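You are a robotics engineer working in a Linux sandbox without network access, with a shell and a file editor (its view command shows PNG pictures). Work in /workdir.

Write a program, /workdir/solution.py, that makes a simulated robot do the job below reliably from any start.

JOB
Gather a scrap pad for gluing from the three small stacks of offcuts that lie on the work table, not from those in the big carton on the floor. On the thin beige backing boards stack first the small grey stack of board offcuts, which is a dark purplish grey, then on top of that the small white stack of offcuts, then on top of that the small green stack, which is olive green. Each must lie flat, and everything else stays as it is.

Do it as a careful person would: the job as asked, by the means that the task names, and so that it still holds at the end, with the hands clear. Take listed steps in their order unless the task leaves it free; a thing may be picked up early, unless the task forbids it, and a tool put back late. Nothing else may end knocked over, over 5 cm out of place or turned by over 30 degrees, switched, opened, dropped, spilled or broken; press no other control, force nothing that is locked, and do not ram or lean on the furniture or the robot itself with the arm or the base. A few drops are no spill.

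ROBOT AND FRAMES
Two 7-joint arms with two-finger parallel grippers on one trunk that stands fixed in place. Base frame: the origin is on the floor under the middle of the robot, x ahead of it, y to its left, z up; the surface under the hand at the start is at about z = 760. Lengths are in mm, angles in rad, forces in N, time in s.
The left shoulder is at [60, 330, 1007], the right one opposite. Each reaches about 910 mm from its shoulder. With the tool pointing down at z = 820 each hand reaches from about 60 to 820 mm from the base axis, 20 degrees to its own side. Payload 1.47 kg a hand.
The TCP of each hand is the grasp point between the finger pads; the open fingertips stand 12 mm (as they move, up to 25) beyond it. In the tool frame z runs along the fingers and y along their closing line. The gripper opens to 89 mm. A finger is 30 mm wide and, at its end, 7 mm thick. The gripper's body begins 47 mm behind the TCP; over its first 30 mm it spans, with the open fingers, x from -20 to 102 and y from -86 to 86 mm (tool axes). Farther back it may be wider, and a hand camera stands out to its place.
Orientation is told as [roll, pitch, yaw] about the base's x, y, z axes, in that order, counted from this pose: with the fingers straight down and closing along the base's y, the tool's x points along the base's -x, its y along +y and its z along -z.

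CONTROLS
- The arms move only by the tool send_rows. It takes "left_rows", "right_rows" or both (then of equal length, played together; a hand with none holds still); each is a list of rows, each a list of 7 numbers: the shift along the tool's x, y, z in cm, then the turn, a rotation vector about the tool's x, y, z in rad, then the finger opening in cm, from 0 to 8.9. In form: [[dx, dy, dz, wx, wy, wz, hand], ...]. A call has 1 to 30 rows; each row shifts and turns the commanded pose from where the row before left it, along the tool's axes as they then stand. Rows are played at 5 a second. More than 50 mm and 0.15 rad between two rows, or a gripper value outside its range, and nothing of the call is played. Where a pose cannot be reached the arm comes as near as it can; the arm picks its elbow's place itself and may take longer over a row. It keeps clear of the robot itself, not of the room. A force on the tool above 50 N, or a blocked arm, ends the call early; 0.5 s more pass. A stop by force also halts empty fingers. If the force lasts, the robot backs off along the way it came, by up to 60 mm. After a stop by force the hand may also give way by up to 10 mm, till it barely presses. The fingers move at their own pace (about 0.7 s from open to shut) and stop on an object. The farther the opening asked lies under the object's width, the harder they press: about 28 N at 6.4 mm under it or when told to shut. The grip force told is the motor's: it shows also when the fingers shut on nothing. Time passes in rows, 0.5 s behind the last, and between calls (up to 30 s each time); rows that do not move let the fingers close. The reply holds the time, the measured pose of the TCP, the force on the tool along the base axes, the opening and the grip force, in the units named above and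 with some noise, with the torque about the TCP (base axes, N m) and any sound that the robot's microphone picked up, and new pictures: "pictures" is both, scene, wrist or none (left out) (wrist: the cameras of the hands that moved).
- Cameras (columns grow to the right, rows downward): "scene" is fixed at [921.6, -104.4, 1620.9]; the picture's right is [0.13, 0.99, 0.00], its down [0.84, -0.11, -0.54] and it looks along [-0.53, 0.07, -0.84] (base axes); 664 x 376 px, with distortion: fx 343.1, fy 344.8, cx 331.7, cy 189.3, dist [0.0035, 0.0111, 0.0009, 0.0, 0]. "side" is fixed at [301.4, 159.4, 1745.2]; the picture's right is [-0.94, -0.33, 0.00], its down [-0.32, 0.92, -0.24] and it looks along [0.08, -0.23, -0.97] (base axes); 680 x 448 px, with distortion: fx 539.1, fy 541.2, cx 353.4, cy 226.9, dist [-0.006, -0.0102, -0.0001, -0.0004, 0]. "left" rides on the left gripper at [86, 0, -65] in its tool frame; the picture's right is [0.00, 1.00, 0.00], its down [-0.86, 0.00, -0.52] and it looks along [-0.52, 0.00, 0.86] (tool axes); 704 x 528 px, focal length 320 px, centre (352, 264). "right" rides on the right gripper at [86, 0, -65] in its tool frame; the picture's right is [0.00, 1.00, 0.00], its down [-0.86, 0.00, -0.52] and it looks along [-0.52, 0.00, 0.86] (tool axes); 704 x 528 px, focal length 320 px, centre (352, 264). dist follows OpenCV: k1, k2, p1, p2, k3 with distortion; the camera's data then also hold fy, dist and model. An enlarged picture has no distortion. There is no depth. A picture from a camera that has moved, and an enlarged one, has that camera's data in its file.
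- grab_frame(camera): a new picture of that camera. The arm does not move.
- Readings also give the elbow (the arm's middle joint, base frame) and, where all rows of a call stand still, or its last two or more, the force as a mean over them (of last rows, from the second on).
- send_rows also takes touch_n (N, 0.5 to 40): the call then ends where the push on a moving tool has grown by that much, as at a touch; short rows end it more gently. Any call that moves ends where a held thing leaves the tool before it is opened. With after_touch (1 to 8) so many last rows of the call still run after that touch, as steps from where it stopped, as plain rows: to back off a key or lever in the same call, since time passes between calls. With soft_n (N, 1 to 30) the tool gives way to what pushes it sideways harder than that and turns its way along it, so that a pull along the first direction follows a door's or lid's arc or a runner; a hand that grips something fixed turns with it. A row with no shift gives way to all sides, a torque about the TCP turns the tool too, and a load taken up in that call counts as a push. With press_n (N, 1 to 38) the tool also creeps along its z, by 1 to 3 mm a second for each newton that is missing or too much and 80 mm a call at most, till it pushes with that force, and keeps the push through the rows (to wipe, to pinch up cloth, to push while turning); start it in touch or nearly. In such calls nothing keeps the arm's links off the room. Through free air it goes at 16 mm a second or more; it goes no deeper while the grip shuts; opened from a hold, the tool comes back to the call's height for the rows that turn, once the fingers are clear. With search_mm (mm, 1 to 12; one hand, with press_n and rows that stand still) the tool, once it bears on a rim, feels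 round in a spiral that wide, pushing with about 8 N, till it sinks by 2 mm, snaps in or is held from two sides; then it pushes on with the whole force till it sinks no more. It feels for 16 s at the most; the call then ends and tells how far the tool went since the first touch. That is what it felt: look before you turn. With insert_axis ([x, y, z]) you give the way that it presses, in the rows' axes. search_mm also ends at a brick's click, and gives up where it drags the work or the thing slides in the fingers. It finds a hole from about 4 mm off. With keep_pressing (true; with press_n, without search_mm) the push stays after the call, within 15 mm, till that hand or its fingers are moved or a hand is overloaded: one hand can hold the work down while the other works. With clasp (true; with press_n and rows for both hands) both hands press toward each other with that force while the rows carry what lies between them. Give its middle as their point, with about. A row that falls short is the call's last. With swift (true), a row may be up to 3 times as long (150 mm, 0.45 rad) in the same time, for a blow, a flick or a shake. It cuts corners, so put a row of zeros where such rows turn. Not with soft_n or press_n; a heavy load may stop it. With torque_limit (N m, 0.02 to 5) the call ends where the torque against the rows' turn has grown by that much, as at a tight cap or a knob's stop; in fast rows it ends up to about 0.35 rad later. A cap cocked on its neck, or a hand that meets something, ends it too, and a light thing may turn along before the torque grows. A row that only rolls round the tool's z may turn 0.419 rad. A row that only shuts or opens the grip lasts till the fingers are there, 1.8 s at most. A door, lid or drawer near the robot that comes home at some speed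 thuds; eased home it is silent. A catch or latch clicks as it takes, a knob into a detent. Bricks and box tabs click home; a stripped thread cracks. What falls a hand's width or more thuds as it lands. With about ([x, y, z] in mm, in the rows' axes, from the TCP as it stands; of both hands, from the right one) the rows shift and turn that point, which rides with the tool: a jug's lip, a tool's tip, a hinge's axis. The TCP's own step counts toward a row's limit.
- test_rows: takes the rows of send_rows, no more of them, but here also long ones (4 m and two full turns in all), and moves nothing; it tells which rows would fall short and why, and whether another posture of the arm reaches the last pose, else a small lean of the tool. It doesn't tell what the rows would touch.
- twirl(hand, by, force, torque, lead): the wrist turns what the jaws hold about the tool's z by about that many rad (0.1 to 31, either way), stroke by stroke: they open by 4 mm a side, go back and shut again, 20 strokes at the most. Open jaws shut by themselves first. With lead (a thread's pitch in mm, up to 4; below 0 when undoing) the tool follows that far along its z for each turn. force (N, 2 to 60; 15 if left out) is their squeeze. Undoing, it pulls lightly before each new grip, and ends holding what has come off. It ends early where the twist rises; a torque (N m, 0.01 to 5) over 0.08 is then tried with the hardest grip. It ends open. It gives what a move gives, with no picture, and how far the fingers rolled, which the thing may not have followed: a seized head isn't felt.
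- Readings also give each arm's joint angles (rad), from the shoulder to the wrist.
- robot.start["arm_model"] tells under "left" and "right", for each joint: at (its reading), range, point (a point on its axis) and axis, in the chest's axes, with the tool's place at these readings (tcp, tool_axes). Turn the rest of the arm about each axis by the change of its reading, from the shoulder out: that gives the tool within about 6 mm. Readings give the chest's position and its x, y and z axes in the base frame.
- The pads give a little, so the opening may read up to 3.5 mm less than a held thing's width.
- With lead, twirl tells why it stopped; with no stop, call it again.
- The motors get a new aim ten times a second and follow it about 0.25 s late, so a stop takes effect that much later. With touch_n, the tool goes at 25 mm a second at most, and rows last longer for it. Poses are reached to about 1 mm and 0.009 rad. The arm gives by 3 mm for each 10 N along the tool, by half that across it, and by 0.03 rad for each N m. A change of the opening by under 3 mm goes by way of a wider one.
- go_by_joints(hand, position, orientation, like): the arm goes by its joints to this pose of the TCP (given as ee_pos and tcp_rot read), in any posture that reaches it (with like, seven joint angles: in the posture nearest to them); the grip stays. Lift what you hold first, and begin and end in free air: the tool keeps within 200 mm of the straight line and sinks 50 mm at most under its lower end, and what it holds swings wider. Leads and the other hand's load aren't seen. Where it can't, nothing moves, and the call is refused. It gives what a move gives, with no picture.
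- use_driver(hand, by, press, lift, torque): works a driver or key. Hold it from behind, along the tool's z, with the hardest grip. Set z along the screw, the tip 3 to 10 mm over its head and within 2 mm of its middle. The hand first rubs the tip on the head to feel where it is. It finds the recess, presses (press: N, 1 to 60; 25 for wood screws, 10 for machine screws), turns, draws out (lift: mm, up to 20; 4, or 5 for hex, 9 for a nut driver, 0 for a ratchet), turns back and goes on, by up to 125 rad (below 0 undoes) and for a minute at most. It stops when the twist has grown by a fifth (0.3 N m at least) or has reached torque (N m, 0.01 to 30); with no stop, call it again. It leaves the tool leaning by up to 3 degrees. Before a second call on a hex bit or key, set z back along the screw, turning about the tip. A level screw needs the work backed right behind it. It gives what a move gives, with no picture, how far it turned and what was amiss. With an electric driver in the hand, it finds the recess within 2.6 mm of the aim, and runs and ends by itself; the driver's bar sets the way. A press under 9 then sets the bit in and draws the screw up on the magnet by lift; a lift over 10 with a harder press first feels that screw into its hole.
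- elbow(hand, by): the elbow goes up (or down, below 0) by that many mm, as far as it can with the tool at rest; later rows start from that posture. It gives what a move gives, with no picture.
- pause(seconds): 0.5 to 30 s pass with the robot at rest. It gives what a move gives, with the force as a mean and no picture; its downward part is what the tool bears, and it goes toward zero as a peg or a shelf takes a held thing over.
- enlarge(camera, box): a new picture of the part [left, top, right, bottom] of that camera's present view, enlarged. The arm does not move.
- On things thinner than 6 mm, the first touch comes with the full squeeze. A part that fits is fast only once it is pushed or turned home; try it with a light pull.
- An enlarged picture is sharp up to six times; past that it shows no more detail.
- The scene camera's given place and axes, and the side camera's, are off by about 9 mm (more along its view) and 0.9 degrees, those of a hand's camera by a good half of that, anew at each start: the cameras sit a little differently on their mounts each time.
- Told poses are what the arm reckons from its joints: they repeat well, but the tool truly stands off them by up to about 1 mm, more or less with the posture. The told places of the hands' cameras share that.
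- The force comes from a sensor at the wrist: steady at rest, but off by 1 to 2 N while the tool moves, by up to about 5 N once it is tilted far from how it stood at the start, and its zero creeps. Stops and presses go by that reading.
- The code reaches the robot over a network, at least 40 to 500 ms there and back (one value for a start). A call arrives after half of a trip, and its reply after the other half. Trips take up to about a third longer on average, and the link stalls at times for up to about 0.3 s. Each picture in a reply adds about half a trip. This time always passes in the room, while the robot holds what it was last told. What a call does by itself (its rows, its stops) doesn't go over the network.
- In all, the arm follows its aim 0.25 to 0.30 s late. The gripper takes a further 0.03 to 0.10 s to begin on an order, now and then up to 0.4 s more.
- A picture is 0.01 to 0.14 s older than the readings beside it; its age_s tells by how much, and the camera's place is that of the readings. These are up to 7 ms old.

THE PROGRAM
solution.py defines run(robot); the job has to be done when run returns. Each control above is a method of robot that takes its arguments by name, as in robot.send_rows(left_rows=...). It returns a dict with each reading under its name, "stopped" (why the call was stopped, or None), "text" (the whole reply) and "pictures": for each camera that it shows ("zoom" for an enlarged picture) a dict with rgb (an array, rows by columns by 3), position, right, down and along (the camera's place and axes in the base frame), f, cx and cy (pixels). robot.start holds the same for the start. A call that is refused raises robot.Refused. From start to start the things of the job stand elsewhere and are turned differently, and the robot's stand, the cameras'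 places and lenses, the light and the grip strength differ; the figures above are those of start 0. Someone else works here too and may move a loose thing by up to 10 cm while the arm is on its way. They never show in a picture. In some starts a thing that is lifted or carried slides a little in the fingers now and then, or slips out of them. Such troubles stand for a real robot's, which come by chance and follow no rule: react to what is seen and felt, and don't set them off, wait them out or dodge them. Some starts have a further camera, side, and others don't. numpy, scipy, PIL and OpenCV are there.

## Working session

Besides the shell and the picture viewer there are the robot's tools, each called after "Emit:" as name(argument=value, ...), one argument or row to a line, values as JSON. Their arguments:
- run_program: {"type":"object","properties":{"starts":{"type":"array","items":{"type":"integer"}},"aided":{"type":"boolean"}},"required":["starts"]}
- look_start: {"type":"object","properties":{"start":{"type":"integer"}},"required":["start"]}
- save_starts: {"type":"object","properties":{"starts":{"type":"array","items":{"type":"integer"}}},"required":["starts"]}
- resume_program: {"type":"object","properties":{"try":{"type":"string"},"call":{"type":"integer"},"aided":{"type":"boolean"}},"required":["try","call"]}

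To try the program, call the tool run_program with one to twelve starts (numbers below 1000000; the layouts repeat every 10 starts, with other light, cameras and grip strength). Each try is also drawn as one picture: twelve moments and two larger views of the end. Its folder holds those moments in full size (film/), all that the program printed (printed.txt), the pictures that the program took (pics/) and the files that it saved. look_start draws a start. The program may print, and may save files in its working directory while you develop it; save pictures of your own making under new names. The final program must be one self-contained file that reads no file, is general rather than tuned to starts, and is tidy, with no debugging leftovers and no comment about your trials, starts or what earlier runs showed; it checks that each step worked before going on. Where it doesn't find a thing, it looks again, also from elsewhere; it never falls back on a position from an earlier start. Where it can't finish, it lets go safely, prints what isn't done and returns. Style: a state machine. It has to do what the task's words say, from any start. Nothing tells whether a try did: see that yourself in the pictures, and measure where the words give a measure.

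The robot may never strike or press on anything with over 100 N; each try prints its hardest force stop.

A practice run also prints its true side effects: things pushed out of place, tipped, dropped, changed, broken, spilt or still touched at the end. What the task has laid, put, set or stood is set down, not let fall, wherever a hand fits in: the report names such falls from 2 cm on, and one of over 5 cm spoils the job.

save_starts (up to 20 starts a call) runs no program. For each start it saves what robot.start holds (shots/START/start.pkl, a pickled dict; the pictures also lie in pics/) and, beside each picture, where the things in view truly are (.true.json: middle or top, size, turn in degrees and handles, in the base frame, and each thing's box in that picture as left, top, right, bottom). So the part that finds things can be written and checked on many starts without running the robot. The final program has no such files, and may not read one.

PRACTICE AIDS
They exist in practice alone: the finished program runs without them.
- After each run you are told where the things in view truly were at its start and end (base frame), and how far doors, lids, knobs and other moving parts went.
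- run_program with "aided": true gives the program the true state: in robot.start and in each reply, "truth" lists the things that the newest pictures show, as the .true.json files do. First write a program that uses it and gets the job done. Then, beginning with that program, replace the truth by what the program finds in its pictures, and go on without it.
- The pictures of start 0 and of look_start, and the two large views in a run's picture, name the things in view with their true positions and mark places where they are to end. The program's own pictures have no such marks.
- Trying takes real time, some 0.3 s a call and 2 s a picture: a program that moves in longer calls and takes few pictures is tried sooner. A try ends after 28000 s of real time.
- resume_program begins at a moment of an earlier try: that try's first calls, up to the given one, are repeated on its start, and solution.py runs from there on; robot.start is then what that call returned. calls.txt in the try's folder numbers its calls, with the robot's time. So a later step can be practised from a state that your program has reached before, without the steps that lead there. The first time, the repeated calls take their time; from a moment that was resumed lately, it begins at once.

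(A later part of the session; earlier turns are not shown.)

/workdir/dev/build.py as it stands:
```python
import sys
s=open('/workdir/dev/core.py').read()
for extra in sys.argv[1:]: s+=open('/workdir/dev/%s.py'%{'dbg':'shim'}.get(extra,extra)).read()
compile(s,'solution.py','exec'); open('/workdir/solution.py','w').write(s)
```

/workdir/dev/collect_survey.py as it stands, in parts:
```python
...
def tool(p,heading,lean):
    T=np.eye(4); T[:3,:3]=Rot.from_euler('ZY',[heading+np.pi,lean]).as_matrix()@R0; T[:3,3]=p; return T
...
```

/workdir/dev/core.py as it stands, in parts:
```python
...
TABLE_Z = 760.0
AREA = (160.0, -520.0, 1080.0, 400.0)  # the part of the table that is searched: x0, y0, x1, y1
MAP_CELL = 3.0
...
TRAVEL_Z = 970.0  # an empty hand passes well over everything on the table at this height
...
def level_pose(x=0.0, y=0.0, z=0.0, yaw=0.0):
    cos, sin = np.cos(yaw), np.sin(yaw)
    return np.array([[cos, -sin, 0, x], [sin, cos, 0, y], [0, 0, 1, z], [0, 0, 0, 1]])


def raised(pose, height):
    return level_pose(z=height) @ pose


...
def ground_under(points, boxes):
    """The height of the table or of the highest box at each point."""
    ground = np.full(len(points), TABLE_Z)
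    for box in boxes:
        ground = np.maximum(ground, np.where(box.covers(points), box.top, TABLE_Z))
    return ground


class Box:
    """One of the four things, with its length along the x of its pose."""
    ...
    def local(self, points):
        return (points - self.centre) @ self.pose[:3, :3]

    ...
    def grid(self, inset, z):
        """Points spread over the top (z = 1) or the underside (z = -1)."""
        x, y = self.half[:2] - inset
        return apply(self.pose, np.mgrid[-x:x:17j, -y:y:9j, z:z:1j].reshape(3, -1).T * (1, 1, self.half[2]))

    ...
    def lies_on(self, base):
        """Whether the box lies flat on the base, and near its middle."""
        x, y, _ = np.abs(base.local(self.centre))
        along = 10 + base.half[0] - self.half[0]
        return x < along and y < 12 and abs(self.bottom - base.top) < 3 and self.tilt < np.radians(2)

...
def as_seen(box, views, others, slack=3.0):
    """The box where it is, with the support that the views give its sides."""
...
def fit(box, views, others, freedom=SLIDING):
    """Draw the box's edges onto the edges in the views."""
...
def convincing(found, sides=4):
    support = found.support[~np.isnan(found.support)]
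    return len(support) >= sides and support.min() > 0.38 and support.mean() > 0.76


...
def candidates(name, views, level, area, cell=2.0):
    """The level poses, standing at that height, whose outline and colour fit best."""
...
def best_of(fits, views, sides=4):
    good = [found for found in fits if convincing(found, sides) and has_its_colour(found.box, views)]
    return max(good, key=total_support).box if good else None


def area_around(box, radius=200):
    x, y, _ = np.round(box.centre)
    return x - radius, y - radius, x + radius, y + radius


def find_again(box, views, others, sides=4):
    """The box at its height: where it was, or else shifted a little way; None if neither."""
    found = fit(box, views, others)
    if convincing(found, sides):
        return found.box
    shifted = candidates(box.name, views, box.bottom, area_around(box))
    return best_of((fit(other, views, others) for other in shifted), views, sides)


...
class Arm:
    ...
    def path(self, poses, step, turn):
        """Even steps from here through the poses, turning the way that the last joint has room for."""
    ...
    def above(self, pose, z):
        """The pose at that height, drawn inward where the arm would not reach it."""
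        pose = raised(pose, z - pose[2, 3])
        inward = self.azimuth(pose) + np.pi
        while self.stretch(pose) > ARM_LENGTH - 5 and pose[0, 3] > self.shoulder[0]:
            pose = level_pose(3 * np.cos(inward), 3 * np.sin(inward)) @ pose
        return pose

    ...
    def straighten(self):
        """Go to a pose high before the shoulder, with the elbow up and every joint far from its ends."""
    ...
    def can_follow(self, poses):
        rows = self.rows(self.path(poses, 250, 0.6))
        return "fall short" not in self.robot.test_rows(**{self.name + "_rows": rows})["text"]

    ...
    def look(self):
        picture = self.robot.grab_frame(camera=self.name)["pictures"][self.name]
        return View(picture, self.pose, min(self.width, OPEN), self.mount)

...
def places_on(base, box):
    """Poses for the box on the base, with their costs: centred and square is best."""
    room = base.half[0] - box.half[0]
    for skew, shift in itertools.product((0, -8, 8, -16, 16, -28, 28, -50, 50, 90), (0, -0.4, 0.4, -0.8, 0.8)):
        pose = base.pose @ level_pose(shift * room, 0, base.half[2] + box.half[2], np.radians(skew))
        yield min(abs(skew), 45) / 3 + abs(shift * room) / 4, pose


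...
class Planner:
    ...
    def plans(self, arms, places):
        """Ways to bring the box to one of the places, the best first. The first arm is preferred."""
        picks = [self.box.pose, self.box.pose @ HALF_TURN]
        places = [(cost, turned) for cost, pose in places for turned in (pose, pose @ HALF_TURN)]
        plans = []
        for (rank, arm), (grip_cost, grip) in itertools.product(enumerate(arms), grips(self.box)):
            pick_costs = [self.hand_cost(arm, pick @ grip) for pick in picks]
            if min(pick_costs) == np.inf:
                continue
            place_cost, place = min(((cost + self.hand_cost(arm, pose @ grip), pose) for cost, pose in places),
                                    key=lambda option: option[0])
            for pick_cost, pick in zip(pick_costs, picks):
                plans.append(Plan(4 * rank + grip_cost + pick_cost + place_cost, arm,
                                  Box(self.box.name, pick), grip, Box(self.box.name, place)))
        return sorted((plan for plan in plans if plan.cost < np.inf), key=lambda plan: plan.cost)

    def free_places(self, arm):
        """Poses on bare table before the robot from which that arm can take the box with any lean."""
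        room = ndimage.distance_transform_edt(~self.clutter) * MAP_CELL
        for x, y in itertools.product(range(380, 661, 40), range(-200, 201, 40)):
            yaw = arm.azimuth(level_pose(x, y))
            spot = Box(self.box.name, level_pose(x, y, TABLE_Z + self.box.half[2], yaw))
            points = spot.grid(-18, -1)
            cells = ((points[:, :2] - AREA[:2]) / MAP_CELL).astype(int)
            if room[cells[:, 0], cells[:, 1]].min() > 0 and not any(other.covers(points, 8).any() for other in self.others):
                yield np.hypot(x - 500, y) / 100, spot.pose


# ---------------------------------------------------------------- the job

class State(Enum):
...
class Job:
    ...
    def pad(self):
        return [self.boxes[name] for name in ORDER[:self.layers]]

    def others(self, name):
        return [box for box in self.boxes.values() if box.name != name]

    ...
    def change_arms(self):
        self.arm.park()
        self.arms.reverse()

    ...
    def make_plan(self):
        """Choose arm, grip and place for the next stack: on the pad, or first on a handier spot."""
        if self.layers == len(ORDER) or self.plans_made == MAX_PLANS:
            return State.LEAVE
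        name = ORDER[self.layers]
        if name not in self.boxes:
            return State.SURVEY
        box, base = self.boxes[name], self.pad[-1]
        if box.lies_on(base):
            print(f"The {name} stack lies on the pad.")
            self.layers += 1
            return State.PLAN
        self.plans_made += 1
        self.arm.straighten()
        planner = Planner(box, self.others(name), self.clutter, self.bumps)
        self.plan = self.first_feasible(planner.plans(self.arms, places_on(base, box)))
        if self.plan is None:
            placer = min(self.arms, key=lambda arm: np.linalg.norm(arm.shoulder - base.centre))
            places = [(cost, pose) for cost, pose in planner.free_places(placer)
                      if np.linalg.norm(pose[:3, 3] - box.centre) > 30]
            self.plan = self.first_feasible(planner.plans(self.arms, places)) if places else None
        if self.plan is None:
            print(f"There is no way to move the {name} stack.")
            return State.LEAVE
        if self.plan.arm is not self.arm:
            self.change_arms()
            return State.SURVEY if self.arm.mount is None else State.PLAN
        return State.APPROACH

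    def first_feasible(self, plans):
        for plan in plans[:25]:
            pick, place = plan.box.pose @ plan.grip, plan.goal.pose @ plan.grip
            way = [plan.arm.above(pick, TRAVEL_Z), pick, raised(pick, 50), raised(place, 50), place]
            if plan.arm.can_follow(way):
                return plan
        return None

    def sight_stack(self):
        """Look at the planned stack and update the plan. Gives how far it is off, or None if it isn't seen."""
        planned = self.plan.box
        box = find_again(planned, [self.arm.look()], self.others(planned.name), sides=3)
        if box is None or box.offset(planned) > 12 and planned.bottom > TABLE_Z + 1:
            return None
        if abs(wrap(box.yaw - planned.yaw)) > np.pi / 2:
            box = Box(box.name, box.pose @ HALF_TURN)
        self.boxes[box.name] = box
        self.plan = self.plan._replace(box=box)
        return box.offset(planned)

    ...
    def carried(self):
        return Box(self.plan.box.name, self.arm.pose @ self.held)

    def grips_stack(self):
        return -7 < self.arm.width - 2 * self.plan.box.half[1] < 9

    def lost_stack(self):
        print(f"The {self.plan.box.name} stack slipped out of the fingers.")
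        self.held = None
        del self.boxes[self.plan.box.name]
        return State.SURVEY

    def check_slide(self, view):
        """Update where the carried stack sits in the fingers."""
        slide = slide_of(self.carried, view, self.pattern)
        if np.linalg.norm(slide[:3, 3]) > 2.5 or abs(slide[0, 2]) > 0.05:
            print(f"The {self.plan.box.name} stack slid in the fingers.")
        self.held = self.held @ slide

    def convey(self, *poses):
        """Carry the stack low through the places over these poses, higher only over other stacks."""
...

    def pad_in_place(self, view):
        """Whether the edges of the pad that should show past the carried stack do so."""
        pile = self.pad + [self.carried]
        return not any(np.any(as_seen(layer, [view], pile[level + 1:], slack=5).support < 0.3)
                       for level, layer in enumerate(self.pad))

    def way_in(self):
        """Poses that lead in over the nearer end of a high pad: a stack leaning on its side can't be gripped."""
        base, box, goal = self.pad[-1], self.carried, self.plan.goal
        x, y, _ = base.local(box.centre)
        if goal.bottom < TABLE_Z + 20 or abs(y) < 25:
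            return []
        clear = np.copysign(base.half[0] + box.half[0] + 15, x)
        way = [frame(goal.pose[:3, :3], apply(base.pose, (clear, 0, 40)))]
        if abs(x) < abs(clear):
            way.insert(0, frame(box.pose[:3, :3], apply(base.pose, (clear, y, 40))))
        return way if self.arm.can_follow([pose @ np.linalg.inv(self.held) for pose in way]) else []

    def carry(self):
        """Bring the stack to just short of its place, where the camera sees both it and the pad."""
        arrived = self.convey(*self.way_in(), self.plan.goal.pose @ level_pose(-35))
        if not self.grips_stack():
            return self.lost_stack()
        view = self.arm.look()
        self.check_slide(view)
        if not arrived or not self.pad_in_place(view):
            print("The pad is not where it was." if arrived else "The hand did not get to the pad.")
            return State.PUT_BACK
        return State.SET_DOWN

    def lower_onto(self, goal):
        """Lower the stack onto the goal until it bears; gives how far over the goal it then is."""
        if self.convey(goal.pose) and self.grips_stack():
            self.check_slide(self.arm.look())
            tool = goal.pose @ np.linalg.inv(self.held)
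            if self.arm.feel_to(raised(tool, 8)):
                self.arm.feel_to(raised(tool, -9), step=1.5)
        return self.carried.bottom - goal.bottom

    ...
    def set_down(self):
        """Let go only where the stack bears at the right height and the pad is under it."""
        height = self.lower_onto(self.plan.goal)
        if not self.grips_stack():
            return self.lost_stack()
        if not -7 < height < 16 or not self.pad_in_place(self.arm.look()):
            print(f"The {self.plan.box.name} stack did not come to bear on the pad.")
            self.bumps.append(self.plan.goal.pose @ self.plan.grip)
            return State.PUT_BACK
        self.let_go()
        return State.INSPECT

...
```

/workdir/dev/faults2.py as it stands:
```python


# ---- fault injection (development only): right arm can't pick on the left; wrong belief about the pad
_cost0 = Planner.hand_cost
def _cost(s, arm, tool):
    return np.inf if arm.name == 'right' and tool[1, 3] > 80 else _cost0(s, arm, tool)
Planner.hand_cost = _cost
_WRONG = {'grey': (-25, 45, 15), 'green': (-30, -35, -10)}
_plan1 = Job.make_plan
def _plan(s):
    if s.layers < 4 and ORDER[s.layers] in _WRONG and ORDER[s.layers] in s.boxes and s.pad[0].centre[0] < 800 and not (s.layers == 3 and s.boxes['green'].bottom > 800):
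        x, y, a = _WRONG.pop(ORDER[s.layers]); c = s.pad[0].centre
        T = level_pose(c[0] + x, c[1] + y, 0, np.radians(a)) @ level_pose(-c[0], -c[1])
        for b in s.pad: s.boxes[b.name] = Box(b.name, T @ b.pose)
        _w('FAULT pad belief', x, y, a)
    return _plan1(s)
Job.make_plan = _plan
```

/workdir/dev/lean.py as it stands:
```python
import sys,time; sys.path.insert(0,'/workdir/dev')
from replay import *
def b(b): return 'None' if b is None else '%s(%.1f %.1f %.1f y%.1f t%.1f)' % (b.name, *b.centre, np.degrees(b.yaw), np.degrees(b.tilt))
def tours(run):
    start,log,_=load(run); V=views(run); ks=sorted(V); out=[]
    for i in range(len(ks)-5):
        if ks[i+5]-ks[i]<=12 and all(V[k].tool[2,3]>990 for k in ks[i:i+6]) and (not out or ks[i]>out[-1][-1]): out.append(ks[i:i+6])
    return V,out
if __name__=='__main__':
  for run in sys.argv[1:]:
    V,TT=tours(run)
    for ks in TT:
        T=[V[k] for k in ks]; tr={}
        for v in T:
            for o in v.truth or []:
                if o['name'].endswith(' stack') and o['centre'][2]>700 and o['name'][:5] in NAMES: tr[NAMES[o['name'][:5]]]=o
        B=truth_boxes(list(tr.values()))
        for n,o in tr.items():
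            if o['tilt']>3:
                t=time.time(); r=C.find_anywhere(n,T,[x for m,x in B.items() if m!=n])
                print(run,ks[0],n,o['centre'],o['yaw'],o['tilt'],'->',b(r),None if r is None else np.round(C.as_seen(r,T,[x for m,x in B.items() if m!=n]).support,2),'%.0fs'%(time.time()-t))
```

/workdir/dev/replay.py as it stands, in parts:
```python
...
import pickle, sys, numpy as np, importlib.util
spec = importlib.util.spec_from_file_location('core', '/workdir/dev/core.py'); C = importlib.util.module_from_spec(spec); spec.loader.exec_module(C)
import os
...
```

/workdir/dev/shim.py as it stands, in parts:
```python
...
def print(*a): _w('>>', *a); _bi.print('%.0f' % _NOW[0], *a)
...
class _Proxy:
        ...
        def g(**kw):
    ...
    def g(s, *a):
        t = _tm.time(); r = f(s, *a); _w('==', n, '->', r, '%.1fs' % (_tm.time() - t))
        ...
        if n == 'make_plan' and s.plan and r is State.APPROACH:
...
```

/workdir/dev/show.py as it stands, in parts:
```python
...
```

View /tmp/a.png

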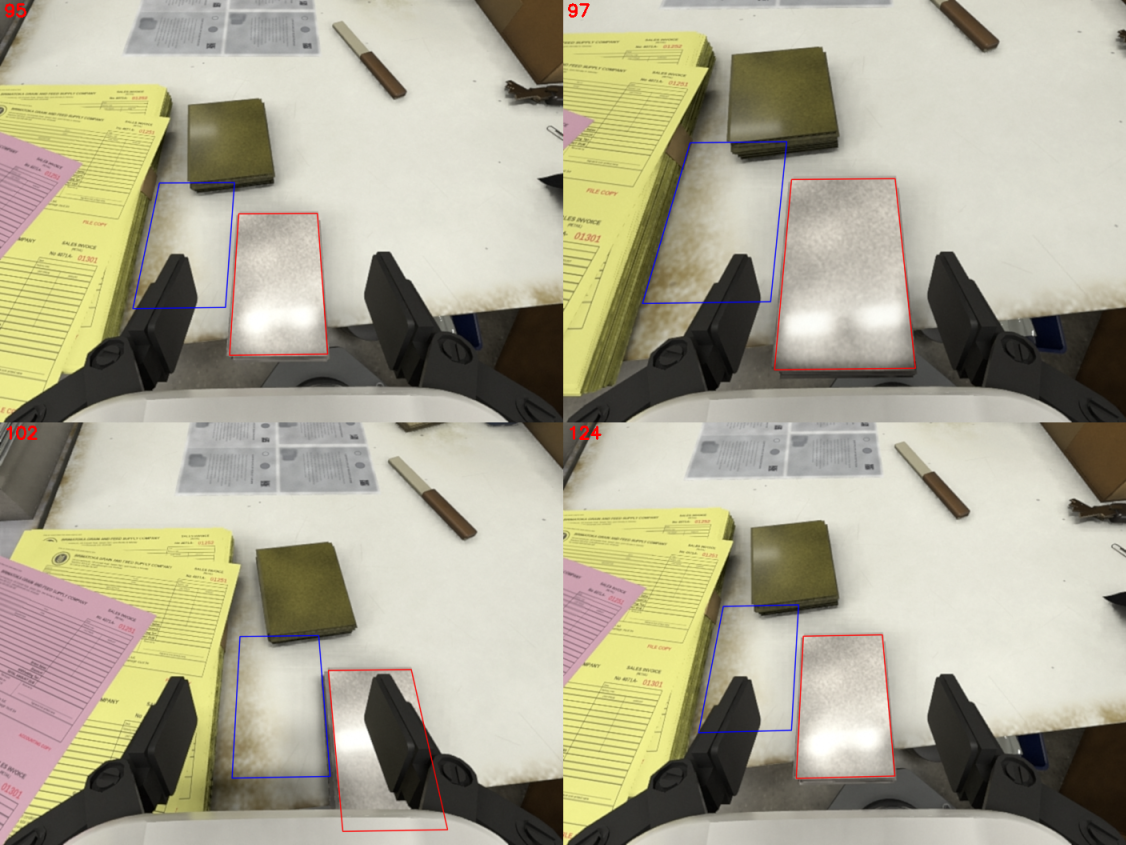

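```bash
cd /workdir; python3 - <<'E'
s=open('dev/core.py').read()
def rep(a,b):
    global s
    assert s.count(a)==1,(s.count(a),a)
    s=s.replace(a,b)
rep('''    if convincing(found, sides):
        return found.box
    shifted''','''    if convincing(found, sides) or np.sum(found.support > 0.65) >= sides:
        return found.box
    shifted''')
old=s[s.index('        self.plans_made += 1\n'):s.index('    def sight_stack(self):')]
rep(old,'''        self.plans_made += 1
        planner = Planner(box, self.others(name), self.clutter, self.bumps)
        self.plan = self.first_feasible(planner.plans(self.arms, places_on(base, box)))
        if self.plan is None:
            placer = min(self.arms, key=lambda arm: np.linalg.norm(arm.shoulder - base.centre))
            self.plan = self.first_feasible(planner.plans(self.arms, planner.free_places(placer)))
        if self.plan is None:
            print(f"There is no way to move the {name} stack.")
            return State.LEAVE
        return State.SURVEY if self.arm.mount is None else State.APPROACH

    def first_feasible(self, plans):
        """The best plan that the robot can follow, or None. Its arm is then the one at work."""
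        for arm in dict.fromkeys(plan.arm for plan in plans):
            if arm is not self.arm:
                self.change_arms()
            arm.straighten()
            for plan in itertools.islice((plan for plan in plans if plan.arm is arm), 25):
                pick, place = plan.box.pose @ plan.grip, plan.goal.pose @ plan.grip
                if arm.can_follow([arm.above(pick, TRAVEL_Z), pick, raised(pick, 50), raised(place, 50), place]):
                    return plan
        return None

''')
rep('''            if min(pick_costs) == np.inf:
''','''            if min(pick_costs) == np.inf or not places:
''')
old=s[s.index('            points = spot.grid(-18, -1)'):s.index('# ---------------------------------------------------------------- the job')]
rep(old,'''            points = spot.grid(-18, -1)
            cells = ((points[:, :2] - AREA[:2]) / MAP_CELL).astype(int)
            taken = self.clutter[cells[:, 0], cells[:, 1]].any() or ground_under(points, self.others).max() > TABLE_Z
            if not taken and np.linalg.norm(spot.centre - self.box.centre) > 30:
                yield np.hypot(x - 500, y) / 100, spot.pose


''')
rep('''        room = ndimage.distance_transform_edt(~self.clutter) * MAP_CELL
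''','')
old=s[s.index('    def pad_in_place(self, view):'):s.index('    def way_in(self):')]
rep(old,'''    def pad_support(self, view):
        """The support of those sides of the pad that should show past the carried stack."""
        pile = self.pad + [self.carried]
        support = np.concatenate([as_seen(layer, [view], pile[level + 1:], slack=5).support
                                  for level, layer in enumerate(self.pad)])
        return support[~np.isnan(support)]

''')
old=s[s.index('    def carry(self):'):s.index('    def lower_onto(self, goal):')]
rep(old,'''    def carry(self):
        """Bring the stack to just short of its place, or else beside it, so that the camera sees the pad."""
        goal = self.plan.goal
        aside = np.copysign(45, goal.local(self.carried.centre)[1])
        for way in (self.way_in() + [goal.pose @ level_pose(-35)], [goal.pose @ level_pose(-35, aside)]):
            arrived = self.convey(*way)
            if not self.grips_stack():
                return self.lost_stack()
            view = self.arm.look()
            self.check_slide(view)
            support = self.pad_support(view)
            if not arrived or np.any(support < 0.3):
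                print("The pad is not where it was." if arrived else "The hand did not get to the pad.")
                return State.PUT_BACK
            if len(support) > 1 or not goal.lies_on(self.pad[-1]):
                break
        return State.SET_DOWN

''')
rep('''not self.pad_in_place(self.arm.look()):''','''np.any(self.pad_support(self.arm.look()) < 0.3):''')
open('dev/core.py','w').write(s)
E
cat > /tmp/q.py <<'E'
import sys; sys.path.insert(0,'/workdir/dev')
from lean import *
V,TT=tours('011_start51'); print(TT)
old=C.Box('backing',C.level_pose(645.2,-96.5,765,np.radians(13.1))); grey=C.Box('grey',C.level_pose(621,-102,781,np.radians(13)))
true=C.Box('backing',C.level_pose(670,-142,765,np.radians(-2)))
for ks in TT[1:3]:
    T=[V[k] for k in ks]
    print('true',C.fit(true,T,[grey]).support)
    for c in C.candidates('backing',T,760,C.area_around(old)):
        f=C.fit(c,T,[grey]); g=C.fit(f.box,T,[grey]); print(b(c),b(f.box),np.round(f.support,2),b(g.box),np.round(g.support,2))
E
python3 /tmp/q.py
```

```text
[[4, 6, 8, 10, 12, 14], [54, 56, 58, 60, 62, 64], [67, 69, 71, 73, 75, 77], [140, 142, 144, 146, 148, 150], [206, 208, 210, 212, 214, 216]]
true [1. 1. 1. 1.]
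backing(725.0 -136.0 765.0 y92.0 t0.0) backing(720.9 -151.8 765.0 y88.9 t0.0) [0.95 0.06 0.67 0.13] backing(720.9 -151.9 765.0 y88.8 t0.0) [0.95 0.07 0.68 0.13]
backing(749.0 -134.0 765.0 y100.0 t0.0) backing(746.4 -126.9 765.0 y109.0 t0.0) [0.08 1.   0.13 0.22] backing(734.8 -134.1 765.0 y121.2 t0.0) [0.12 0.79 0.17 0.15]
backing(747.0 -120.0 765.0 y104.0 t0.0) backing(746.5 -126.9 765.0 y109.0 t0.0) [0.08 1.   0.14 0.21] backing(734.3 -133.3 765.0 y121.0 t0.0) [0.12 0.75 0.16 0.18]
backing(735.0 -146.0 765.0 y172.0 t0.0) backing(729.0 -143.6 765.0 y178.3 t0.0) [0.17 0.13 0.66 0.82] backing(727.5 -143.6 765.0 y178.4 t0.0) [0.16 0.14 0.66 0.82]
true [1. 1. 1. 1.]
backing(669.0 -166.0 765.0 y12.0 t0.0) backing(667.7 -153.9 765.0 y9.4 t0.0) [1.   0.69 0.55 0.71] backing(670.4 -141.8 765.0 y-1.6 t0.0) [1. 1. 1. 1.]
backing(719.0 -138.0 765.0 y92.0 t0.0) backing(721.4 -138.7 765.0 y87.8 t0.0) [0.35 0.42 0.62 0.16] backing(721.5 -139.4 765.0 y88.1 t0.0) [0.35 0.42 0.61 0.16]
backing(739.0 -136.0 765.0 y92.0 t0.0) backing(721.4 -138.9 765.0 y88.2 t0.0) [0.35 0.42 0.61 0.16] backing(721.4 -139.2 765.0 y87.8 t0.0) [0.35 0.42 0.61 0.16]
backing(753.0 -134.0 765.0 y100.0 t0.0) backing(748.5 -127.0 765.0 y108.8 t0.0) [0.15 1.   0.18 0.32] backing(744.1 -129.0 765.0 y110.9 t0.0) [0.18 1.   0.19 0.24]
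```

```bash
cd /workdir; python3 - <<'E'
s=open('dev/core.py').read()
a='''    shifted = candidates(box.name, views, box.bottom, area_around(box))
    return best_of((fit(other, views, others) for other in shifted), views, sides)
'''
b='''    rough = [fit(shifted, views, others) for shifted in candidates(box.name, views, box.bottom, area_around(box))]
    return best_of((fit(found.box, views, others) for found in rough), views, sides)
'''
assert a in s
open('dev/core.py','w').write(s.replace(a,b))
s=open('dev/faults2.py').read()
s=s.replace("if arm.name == 'right' and tool[1, 3] > 80 else","if arm.name == 'right' and tool[1, 3] > 80 or arm.name == 'left' and tool[0, 3] > 780 else")
open('dev/faults2.py','w').write(s)
E
python3 dev/build.py dbg faults2
```

```text
(no output)
```

Emit:
run_program(
  starts=[51,62],
  aided=true,
)

```text
start 51: the program ran to its end; ended at 324 s after 192 calls; force stops 0; side effects: none; picture: runs/012_start51/film.png
truly, at the start (base frame, mm): grey board offcut stack middle [470.0, -1.0, 771.0], turned 169.0 degrees; backing board stack middle [670.0, -142.0, 765.0], turned -92.0 degrees; white offcut stack middle [394.0, 121.0, 773.0], turned 179.0 degrees; green offcut stack middle [601.0, 144.0, 771.0], turned -117.0 degrees; black rag middle [410.0, -228.0, 772.0], its own corners [[341.0, -275.0, 763.0], [481.0, -271.0, 764.0], [474.0, -180.0, 761.0], [337.0, -189.0, 757.0]], 67% lying open; paper clip middle [523.0, -240.0, 761.0], turned -150.0 degrees; key middle [584.0, -225.0, 771.0], turned to 0.0 degrees (shut 0.0, open 40.0); key middle [589.0, -225.0, 768.0], turned to 0.0 degrees (shut 0.0, open 60.0); white paper slip middle [516.0, -296.0, 760.0], its own corners [[488.0, -265.0,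 760.0], [475.0, -299.0, 760.0], [544.0, -327.0, 760.0], [558.0, -293.0, 760.0]], 100% lying open; red rag middle [378.0, -333.0, 770.0], its own corners [[364.0, -262.0, 762.0], [370.0, -404.0, 762.0], [399.0, -399.0, 765.0], [397.0, -267.0, 766.0]], 68% lying open; yellow invoice sheet 01251 middle [459.0, 346.0, 784.0], its own corners [[350.0, 484.0, 784.0], [298.0, 275.0, 777.0], [568.0, 208.0, 785.0], [620.0, 417.0, 785.0]], 100% lying open; yellow invoice sheet 01256 middle [489.0, 337.0, 783.0], its own corners [[361.0, 458.0, 783.0], [340.0, 243.0, 783.0], [618.0, 216.0, 783.0], [638.0, 431.0, 783.0]], 100% lying open; yellow invoice sheet 01255 middle [488.0, 338.0, 783.0], its own corners [[359.0, 458.0, 783.0], [340.0, 243.0, 783.0], [618.0, 218.0, 783.0], [636.0, 433.0, 783.0]], 100% lying open; key middle [595.0, -227.0, 765.0], turned to 0.0 degrees (shut 0.0, open 80.0); yellow invoice sheet 01254 middle [489.0, 339.0, 784.0], its own corners [[360.0, 459.0, 784.0], [340.0, 244.0, 784.0], [618.0, 218.0, 784.0], [638.0, 434.0, 784.0]], 100% lying open; yellow invoice sheet 01253 middle [489.0, 340.0, 784.0], its own corners [[359.0, 459.0, 784.0], [341.0, 243.0, 784.0], [619.0, 221.0, 784.0], [637.0, 436.0, 784.0]], 100% lying open
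truly, at the end (base frame, mm): grey board offcut stack middle [668.0, -141.0, 781.0], turned 177.0 degrees; backing board stack middle [670.0, -142.0, 765.0], turned -92.0 degrees; white offcut stack middle [671.0, -142.0, 805.0], turned 178.0 degrees; green offcut stack middle [668.0, -141.0, 829.0], turned -91.0 degrees; pink invoice sheet 01251 middle [442.0, 446.0, 784.0], its own corners [[367.0, 606.0, 785.0], [272.0, 413.0, 765.0], [517.0, 286.0, 785.0], [615.0, 479.0, 783.0]], 100% lying open; red rag middle [378.0, -333.0, 770.0], its own corners [[364.0, -262.0, 762.0], [370.0, -404.0, 762.0], [399.0, -399.0, 765.0], [397.0, -267.0, 766.0]], 68% lying open; yellow invoice sheet 01251 middle [459.0, 346.0, 784.0], its own corners [[350.0, 484.0, 784.0], [298.0, 275.0, 777.0], [568.0, 208.0, 785.0], [620.0, 417.0, 785.0]], 100% lying open; yellow invoice sheet 01252 middle [490.0, 342.0, 784.0], its own corners [[358.0, 459.0, 784.0], [343.0, 244.0, 784.0], [622.0, 224.0, 784.0], [637.0, 440.0, 784.0]], 100% lying open; yellow invoice sheet 01253 middle [489.0, 340.0, 784.0], its own corners [[359.0, 459.0, 784.0], [341.0, 243.0, 784.0], [619.0, 221.0, 784.0], [637.0, 436.0, 784.0]], 100% lying open; yellow invoice sheet 01254 middle [489.0, 339.0, 784.0], its own corners [[360.0, 459.0, 784.0], [340.0, 244.0, 784.0], [618.0, 218.0, 784.0], [638.0, 434.0, 784.0]], 100% lying open; yellow invoice sheet 01255 middle [488.0, 338.0, 783.0], its own corners [[359.0, 458.0, 783.0], [340.0, 243.0, 783.0], [618.0, 218.0, 783.0], [636.0, 433.0, 783.0]], 100% lying open; yellow invoice sheet 01256 middle [489.0, 337.0, 783.0], its own corners [[361.0, 458.0, 783.0], [340.0, 243.0, 783.0], [618.0, 216.0, 783.0], [638.0, 431.0, 783.0]], 100% lying open; flowered rag middle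 [452.0, -347.0, 759.0], its own corners [[413.0, -263.0, 767.0], [408.0, -396.0, 707.0], [485.0, -394.0, 698.0], [487.0, -263.0, 763.0]], 55% lying open; banded yellow invoice bundle 01257 middle [488.0, 337.0, 777.0], turned -96.0 degrees; banded yellow invoice bundle 01401 middle [489.0, 338.0, 766.0], turned -96.0 degrees; pink invoice sheet 01252 middle [450.0, 616.0, 784.0], its own corners [[310.0, 723.0, 780.0], [312.0, 507.0, 779.0], [591.0, 509.0, 785.0], [589.0, 725.0, 785.0]], 100% lying open
truly, parts that move: key turns from 0 (shut) to 40 (open) degrees: 0 at the start, 0 to 0 on the way, 0 at the end; key turns from 0 (shut) to 60 (open) degrees: 0 at the start, 0 to 0 on the way, 0 at the end; key turns from 0 (shut) to 80 (open) degrees: 0 at the start, 0 to 0 on the way, 0 at the end; key turns from 0 (shut) to 100 (open) degrees: 0 at the start, 0 to 0 on the way, 0 at the end; blue case lid turns from 0 (shut) to 110 (open) degrees: -0 at the start, -0 to -0 on the way, -0 at the end; key turns from 0 (shut) to 40 (open) degrees: 0 at the start, 0 to 0 on the way, 0 at the end
59 The pad is not where it was.
142 The grey stack lies on the pad.
216 The white stack lies on the pad.
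240 The pad is not where it was.
319 The green stack lies on the pad.

start 62: the program ran to its end; ended at 399 s after 205 calls; force stops 0; side effects: none; picture: runs/012_start62/film.png
truly, at the start (base frame, mm): grey board offcut stack middle [446.0, -62.0, 771.0], turned -35.0 degrees; backing board stack middle [874.0, -69.0, 765.0], turned 107.0 degrees; white offcut stack middle [341.0, 108.0, 773.0], turned -5.0 degrees; green offcut stack middle [490.0, 146.0, 771.0], turned -87.0 degrees; black rag middle [360.0, -228.0, 772.0], its own corners [[291.0, -275.0, 763.0], [431.0, -271.0, 764.0], [424.0, -180.0, 761.0], [287.0, -189.0, 757.0]], 67% lying open; paper clip middle [473.0, -240.0, 761.0], turned -150.0 degrees; key middle [534.0, -225.0, 771.0], turned to 0.0 degrees (shut 0.0, open 40.0); key middle [539.0, -225.0, 768.0], turned to 0.0 degrees (shut 0.0, open 60.0); white paper slip middle [466.0, -296.0, 760.0], its own corners [[438.0, -265.0, 760.0], [425.0, -299.0, 760.0], [494.0, -327.0, 760.0], [508.0, -293.0, 760.0]], 100% lying open; key middle [545.0, -227.0, 765.0], turned to 0.0 degrees (shut 0.0, open 80.0); key bunch middle [518.0, -295.0, 768.0], turned -108.0 degrees; key middle [549.0, -231.0, 762.0], turned to 0.0 degrees (shut 0.0, open 100.0); red bottle cap middle [470.0, -338.0, 767.0], turned -90.0 degrees; red rag middle [328.0, -333.0, 770.0], its own corners [[314.0, -262.0, 762.0], [320.0, -404.0, 762.0], [349.0, -399.0, 765.0], [347.0, -267.0, 766.0]], 68% lying open; flowered rag middle [402.0, -347.0, 759.0], its own corners [[363.0, -263.0, 767.0], [358.0, -396.0, 707.0], [435.0, -394.0, 698.0], [437.0, -263.0, 763.0]], 55% lying open; white tape roll middle [621.0, -309.0, 821.0], turned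 -90.0 degrees
truly, at the end (base frame, mm): grey board offcut stack middle [874.0, -68.0, 781.0], turned 18.0 degrees; backing board stack middle [874.0, -69.0, 765.0], turned 107.0 degrees; white offcut stack middle [871.0, -69.0, 805.0], turned 18.0 degrees; green offcut stack middle [872.0, -66.0, 829.0], turned -71.0 degrees; pink invoice sheet 01251 middle [392.0, 446.0, 784.0], its own corners [[317.0, 606.0, 785.0], [222.0, 413.0, 765.0], [467.0, 286.0, 785.0], [565.0, 479.0, 783.0]], 100% lying open; yellow invoice sheet 01251 middle [409.0, 346.0, 784.0], its own corners [[300.0, 484.0, 784.0], [248.0, 275.0, 777.0], [518.0, 208.0, 785.0], [570.0, 417.0, 785.0]], 100% lying open; red rag middle [328.0, -333.0, 770.0], its own corners [[314.0, -262.0, 762.0], [320.0, -404.0, 762.0], [349.0, -399.0, 765.0], [347.0, -267.0, 766.0]], 68% lying open; yellow invoice sheet 01252 middle [440.0, 342.0, 784.0], its own corners [[308.0, 459.0, 784.0], [293.0, 244.0, 784.0], [572.0, 224.0, 784.0], [587.0, 440.0, 784.0]], 100% lying open; yellow invoice sheet 01253 middle [439.0, 340.0, 784.0], its own corners [[309.0, 459.0, 784.0], [291.0, 243.0, 784.0], [569.0, 221.0, 784.0], [587.0, 436.0, 784.0]], 100% lying open; yellow invoice sheet 01254 middle [439.0, 339.0, 784.0], its own corners [[310.0, 459.0, 784.0], [290.0, 244.0, 784.0], [568.0, 218.0, 784.0], [588.0, 434.0, 784.0]], 100% lying open; yellow invoice sheet 01255 middle [438.0, 338.0, 783.0], its own corners [[309.0, 458.0, 783.0], [290.0, 243.0, 783.0], [568.0, 218.0, 783.0], [586.0, 433.0, 783.0]], 100% lying open; yellow invoice sheet 01256 middle [439.0, 337.0, 783.0], its own corners [[311.0, 458.0, 783.0], [290.0, 243.0, 783.0], [568.0, 216.0, 783.0], [588.0, 431.0, 783.0]], 100% lying open; banded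 yellow invoice bundle 01257 middle [438.0, 337.0, 777.0], turned -96.0 degrees; flowered rag middle [402.0, -347.0, 759.0], its own corners [[363.0, -263.0, 767.0], [358.0, -396.0, 707.0], [435.0, -394.0, 698.0], [437.0, -263.0, 763.0]], 55% lying open; banded yellow invoice bundle 01401 middle [439.0, 338.0, 766.0], turned -96.0 degrees; red bottle cap middle [470.0, -338.0, 767.0], turned -90.0 degrees
truly, parts that move: key turns from 0 (shut) to 40 (open) degrees: 0 at the start, 0 to 0 on the way, 0 at the end; key turns from 0 (shut) to 60 (open) degrees: 0 at the start, 0 to 0 on the way, 0 at the end; key turns from 0 (shut) to 80 (open) degrees: 0 at the start, 0 to 0 on the way, 0 at the end; key turns from 0 (shut) to 100 (open) degrees: 0 at the start, 0 to 0 on the way, 0 at the end; blue case lid turns from 0 (shut) to 110 (open) degrees: -0 at the start, -0 to -0 on the way, -0 at the end; key turns from 0 (shut) to 40 (open) degrees: 0 at the start, 0 to 0 on the way, 0 at the end
92 The grey stack lies on the pad.
231 The white stack lies on the pad.
261 The green stack slipped out of the fingers.
394 The green stack lies on the pad.
```

```bash
cd /workdir; cp dev/core.py dev/core_v4.py; for r in 012_start51 012_start62; do python3 dev/show.py $r 0 500 x | grep -E "plan (left|right)|>>|stopped|fall short" | cut -c1-165; echo; done
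```

```text
 37.2 #16   plan right cost 10.0 lean 20 shift -24 grey(472.5 -1.8 771.0 y-10.9 t0.0) grey(621.9 -102.0 781.0 y13.0 t0.0) stretch 389 428
 59.1 #32 >> The pad is not where it was.
 68.6 #36 rows r 14 T [448.8, 3.0, 786.5] w 70.4 26.8 F [0.1, 0.1, -0.2] stopped in row 9 (right hand): TOUCH
 105.5 #56   plan right cost 0.0 lean 20 shift 0 grey(472.7 -1.4 771.0 y-10.3 t0.0) grey(670.2 -141.5 781.0 y-2.0 t0.0) stretch 401 487
 133.8 #74 rows r 14 T [671.0, -140.7, 797.2] w 70.4 26.8 F [0.0, 0.3, 0.0] stopped in row 10 (right hand): TOUCH
 142.2 #82 >> The grey stack lies on the pad.
 177.4 #100   plan left cost 1.0 lean 30 shift 0 white(392.4 120.4 773.0 y-0.2 t0.0) white(669.5 -141.6 805.0 y-2.0 t0.0) stretch 227 604
 206.3 #119 rows l 14 T [670.0, -142.2, 818.0] w 70.1 28.1 F [0.3, 0.0, 0.6] stopped in row 10 (left hand): TOUCH
 215.8 #127 >> The white stack lies on the pad.
 218.3 #129   plan left cost 0.6 lean 30 shift 0 green(602.8 143.8 771.0 y-27.4 t0.0) green(639.4 -177.2 829.0 y-11.8 t0.0) stretch 389 596
 239.9 #144 >> The pad is not where it was.
 251.0 #148 rows l 13 T [603.4, 143.1, 785.1] w 80.0 27.6 F [-0.5, -0.5, 1.7] stopped in row 8 (left hand): TOUCH
 282.8 #166   plan left cost 0.6 lean 30 shift 0 green(603.4 143.5 771.0 y-27.4 t0.0) green(669.2 -141.2 829.0 y-1.9 t0.0) stretch 389 604
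 309.4 #183 rows l 14 T [669.3, -142.0, 842.2] w 80.0 27.8 F [0.0, 0.2, 0.6] stopped in row 10 (left hand): TOUCH
 319.0 #191 >> The green stack lies on the pad.

 41.1 #16   plan right cost 2.2 lean 55 shift -8 grey(444.3 -60.8 771.0 y-34.2 t0.0) grey(871.7 -68.9 781.0 y17.4 t0.0) stretch 372 613
 81.0 #36 rows r 13 T [862.6, -71.5, 796.0] w 70.5 27.9 F [0.7, 0.0, 0.6] stopped in row 11 (right hand): TOUCH
 92.0 #44 >> The grey stack lies on the pad.
 132.9 #62   plan left cost 0.1 lean 20 shift 0 white(340.9 107.8 773.0 y-4.9 t0.0) white(500.0 0.0 773.0 y36.9 t0.0) stretch 218 457
 165.6 #80 rows l 14 T [500.4, -0.6, 786.4] w 69.9 27.7 F [-0.8, -0.3, 0.0] stopped in row 9 (left hand): TOUCH
 188.0 #91   plan right cost 6.5 lean 55 shift -8 white(500.7 -0.4 773.0 y37.0 t0.0) white(870.8 -68.2 805.0 y18.5 t0.0) stretch 328 608
 219.5 #108 rows r 14 T [864.0, -70.7, 817.9] w 69.9 27.9 F [0.6, 0.2, 0.5] stopped in row 10 (right hand): TOUCH
 230.6 #116 >> The white stack lies on the pad.
 239.0 #119   plan left cost 4.1 lean 20 shift 0 green(490.0 147.0 771.0 y2.8 t0.0) green(500.0 0.0 771.0 y36.9 t0.0) stretch 321 457
 260.9 #132 rows l 12 [476.1, 30.4, 829.6] w 0.0 22.6 F [-1.7, -1.4, -0.3] stopped in row 9 (left hand): the held thing left the tool
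 260.9 #132 >> The green stack slipped out of the fingers.
 297.5 #150   plan left cost 0.0 lean 20 shift 0 green(486.2 126.3 771.0 y6.4 t0.0) green(500.0 0.0 771.0 y36.9 t0.0) stretch 330 457
 327.2 #166 rows l 14 T [499.8, -0.8, 784.1] w 80.0 27.8 F [-0.7, -0.5, 0.1] stopped in row 8 (left hand): TOUCH
 349.4 #177   plan right cost 5.9 lean 48 shift -8 green(500.2 -0.5 771.0 y36.8 t0.0) green(871.6 -66.1 829.0 y19.0 t0.0) stretch 328 614
 383.5 #196 rows r 14 T [864.8, -67.9, 843.7] w 80.0 28.1 F [-0.1, 0.1, 1.6] stopped in row 12 (right hand): TOUCH
 394.3 #204 >> The green stack lies on the pad.
```

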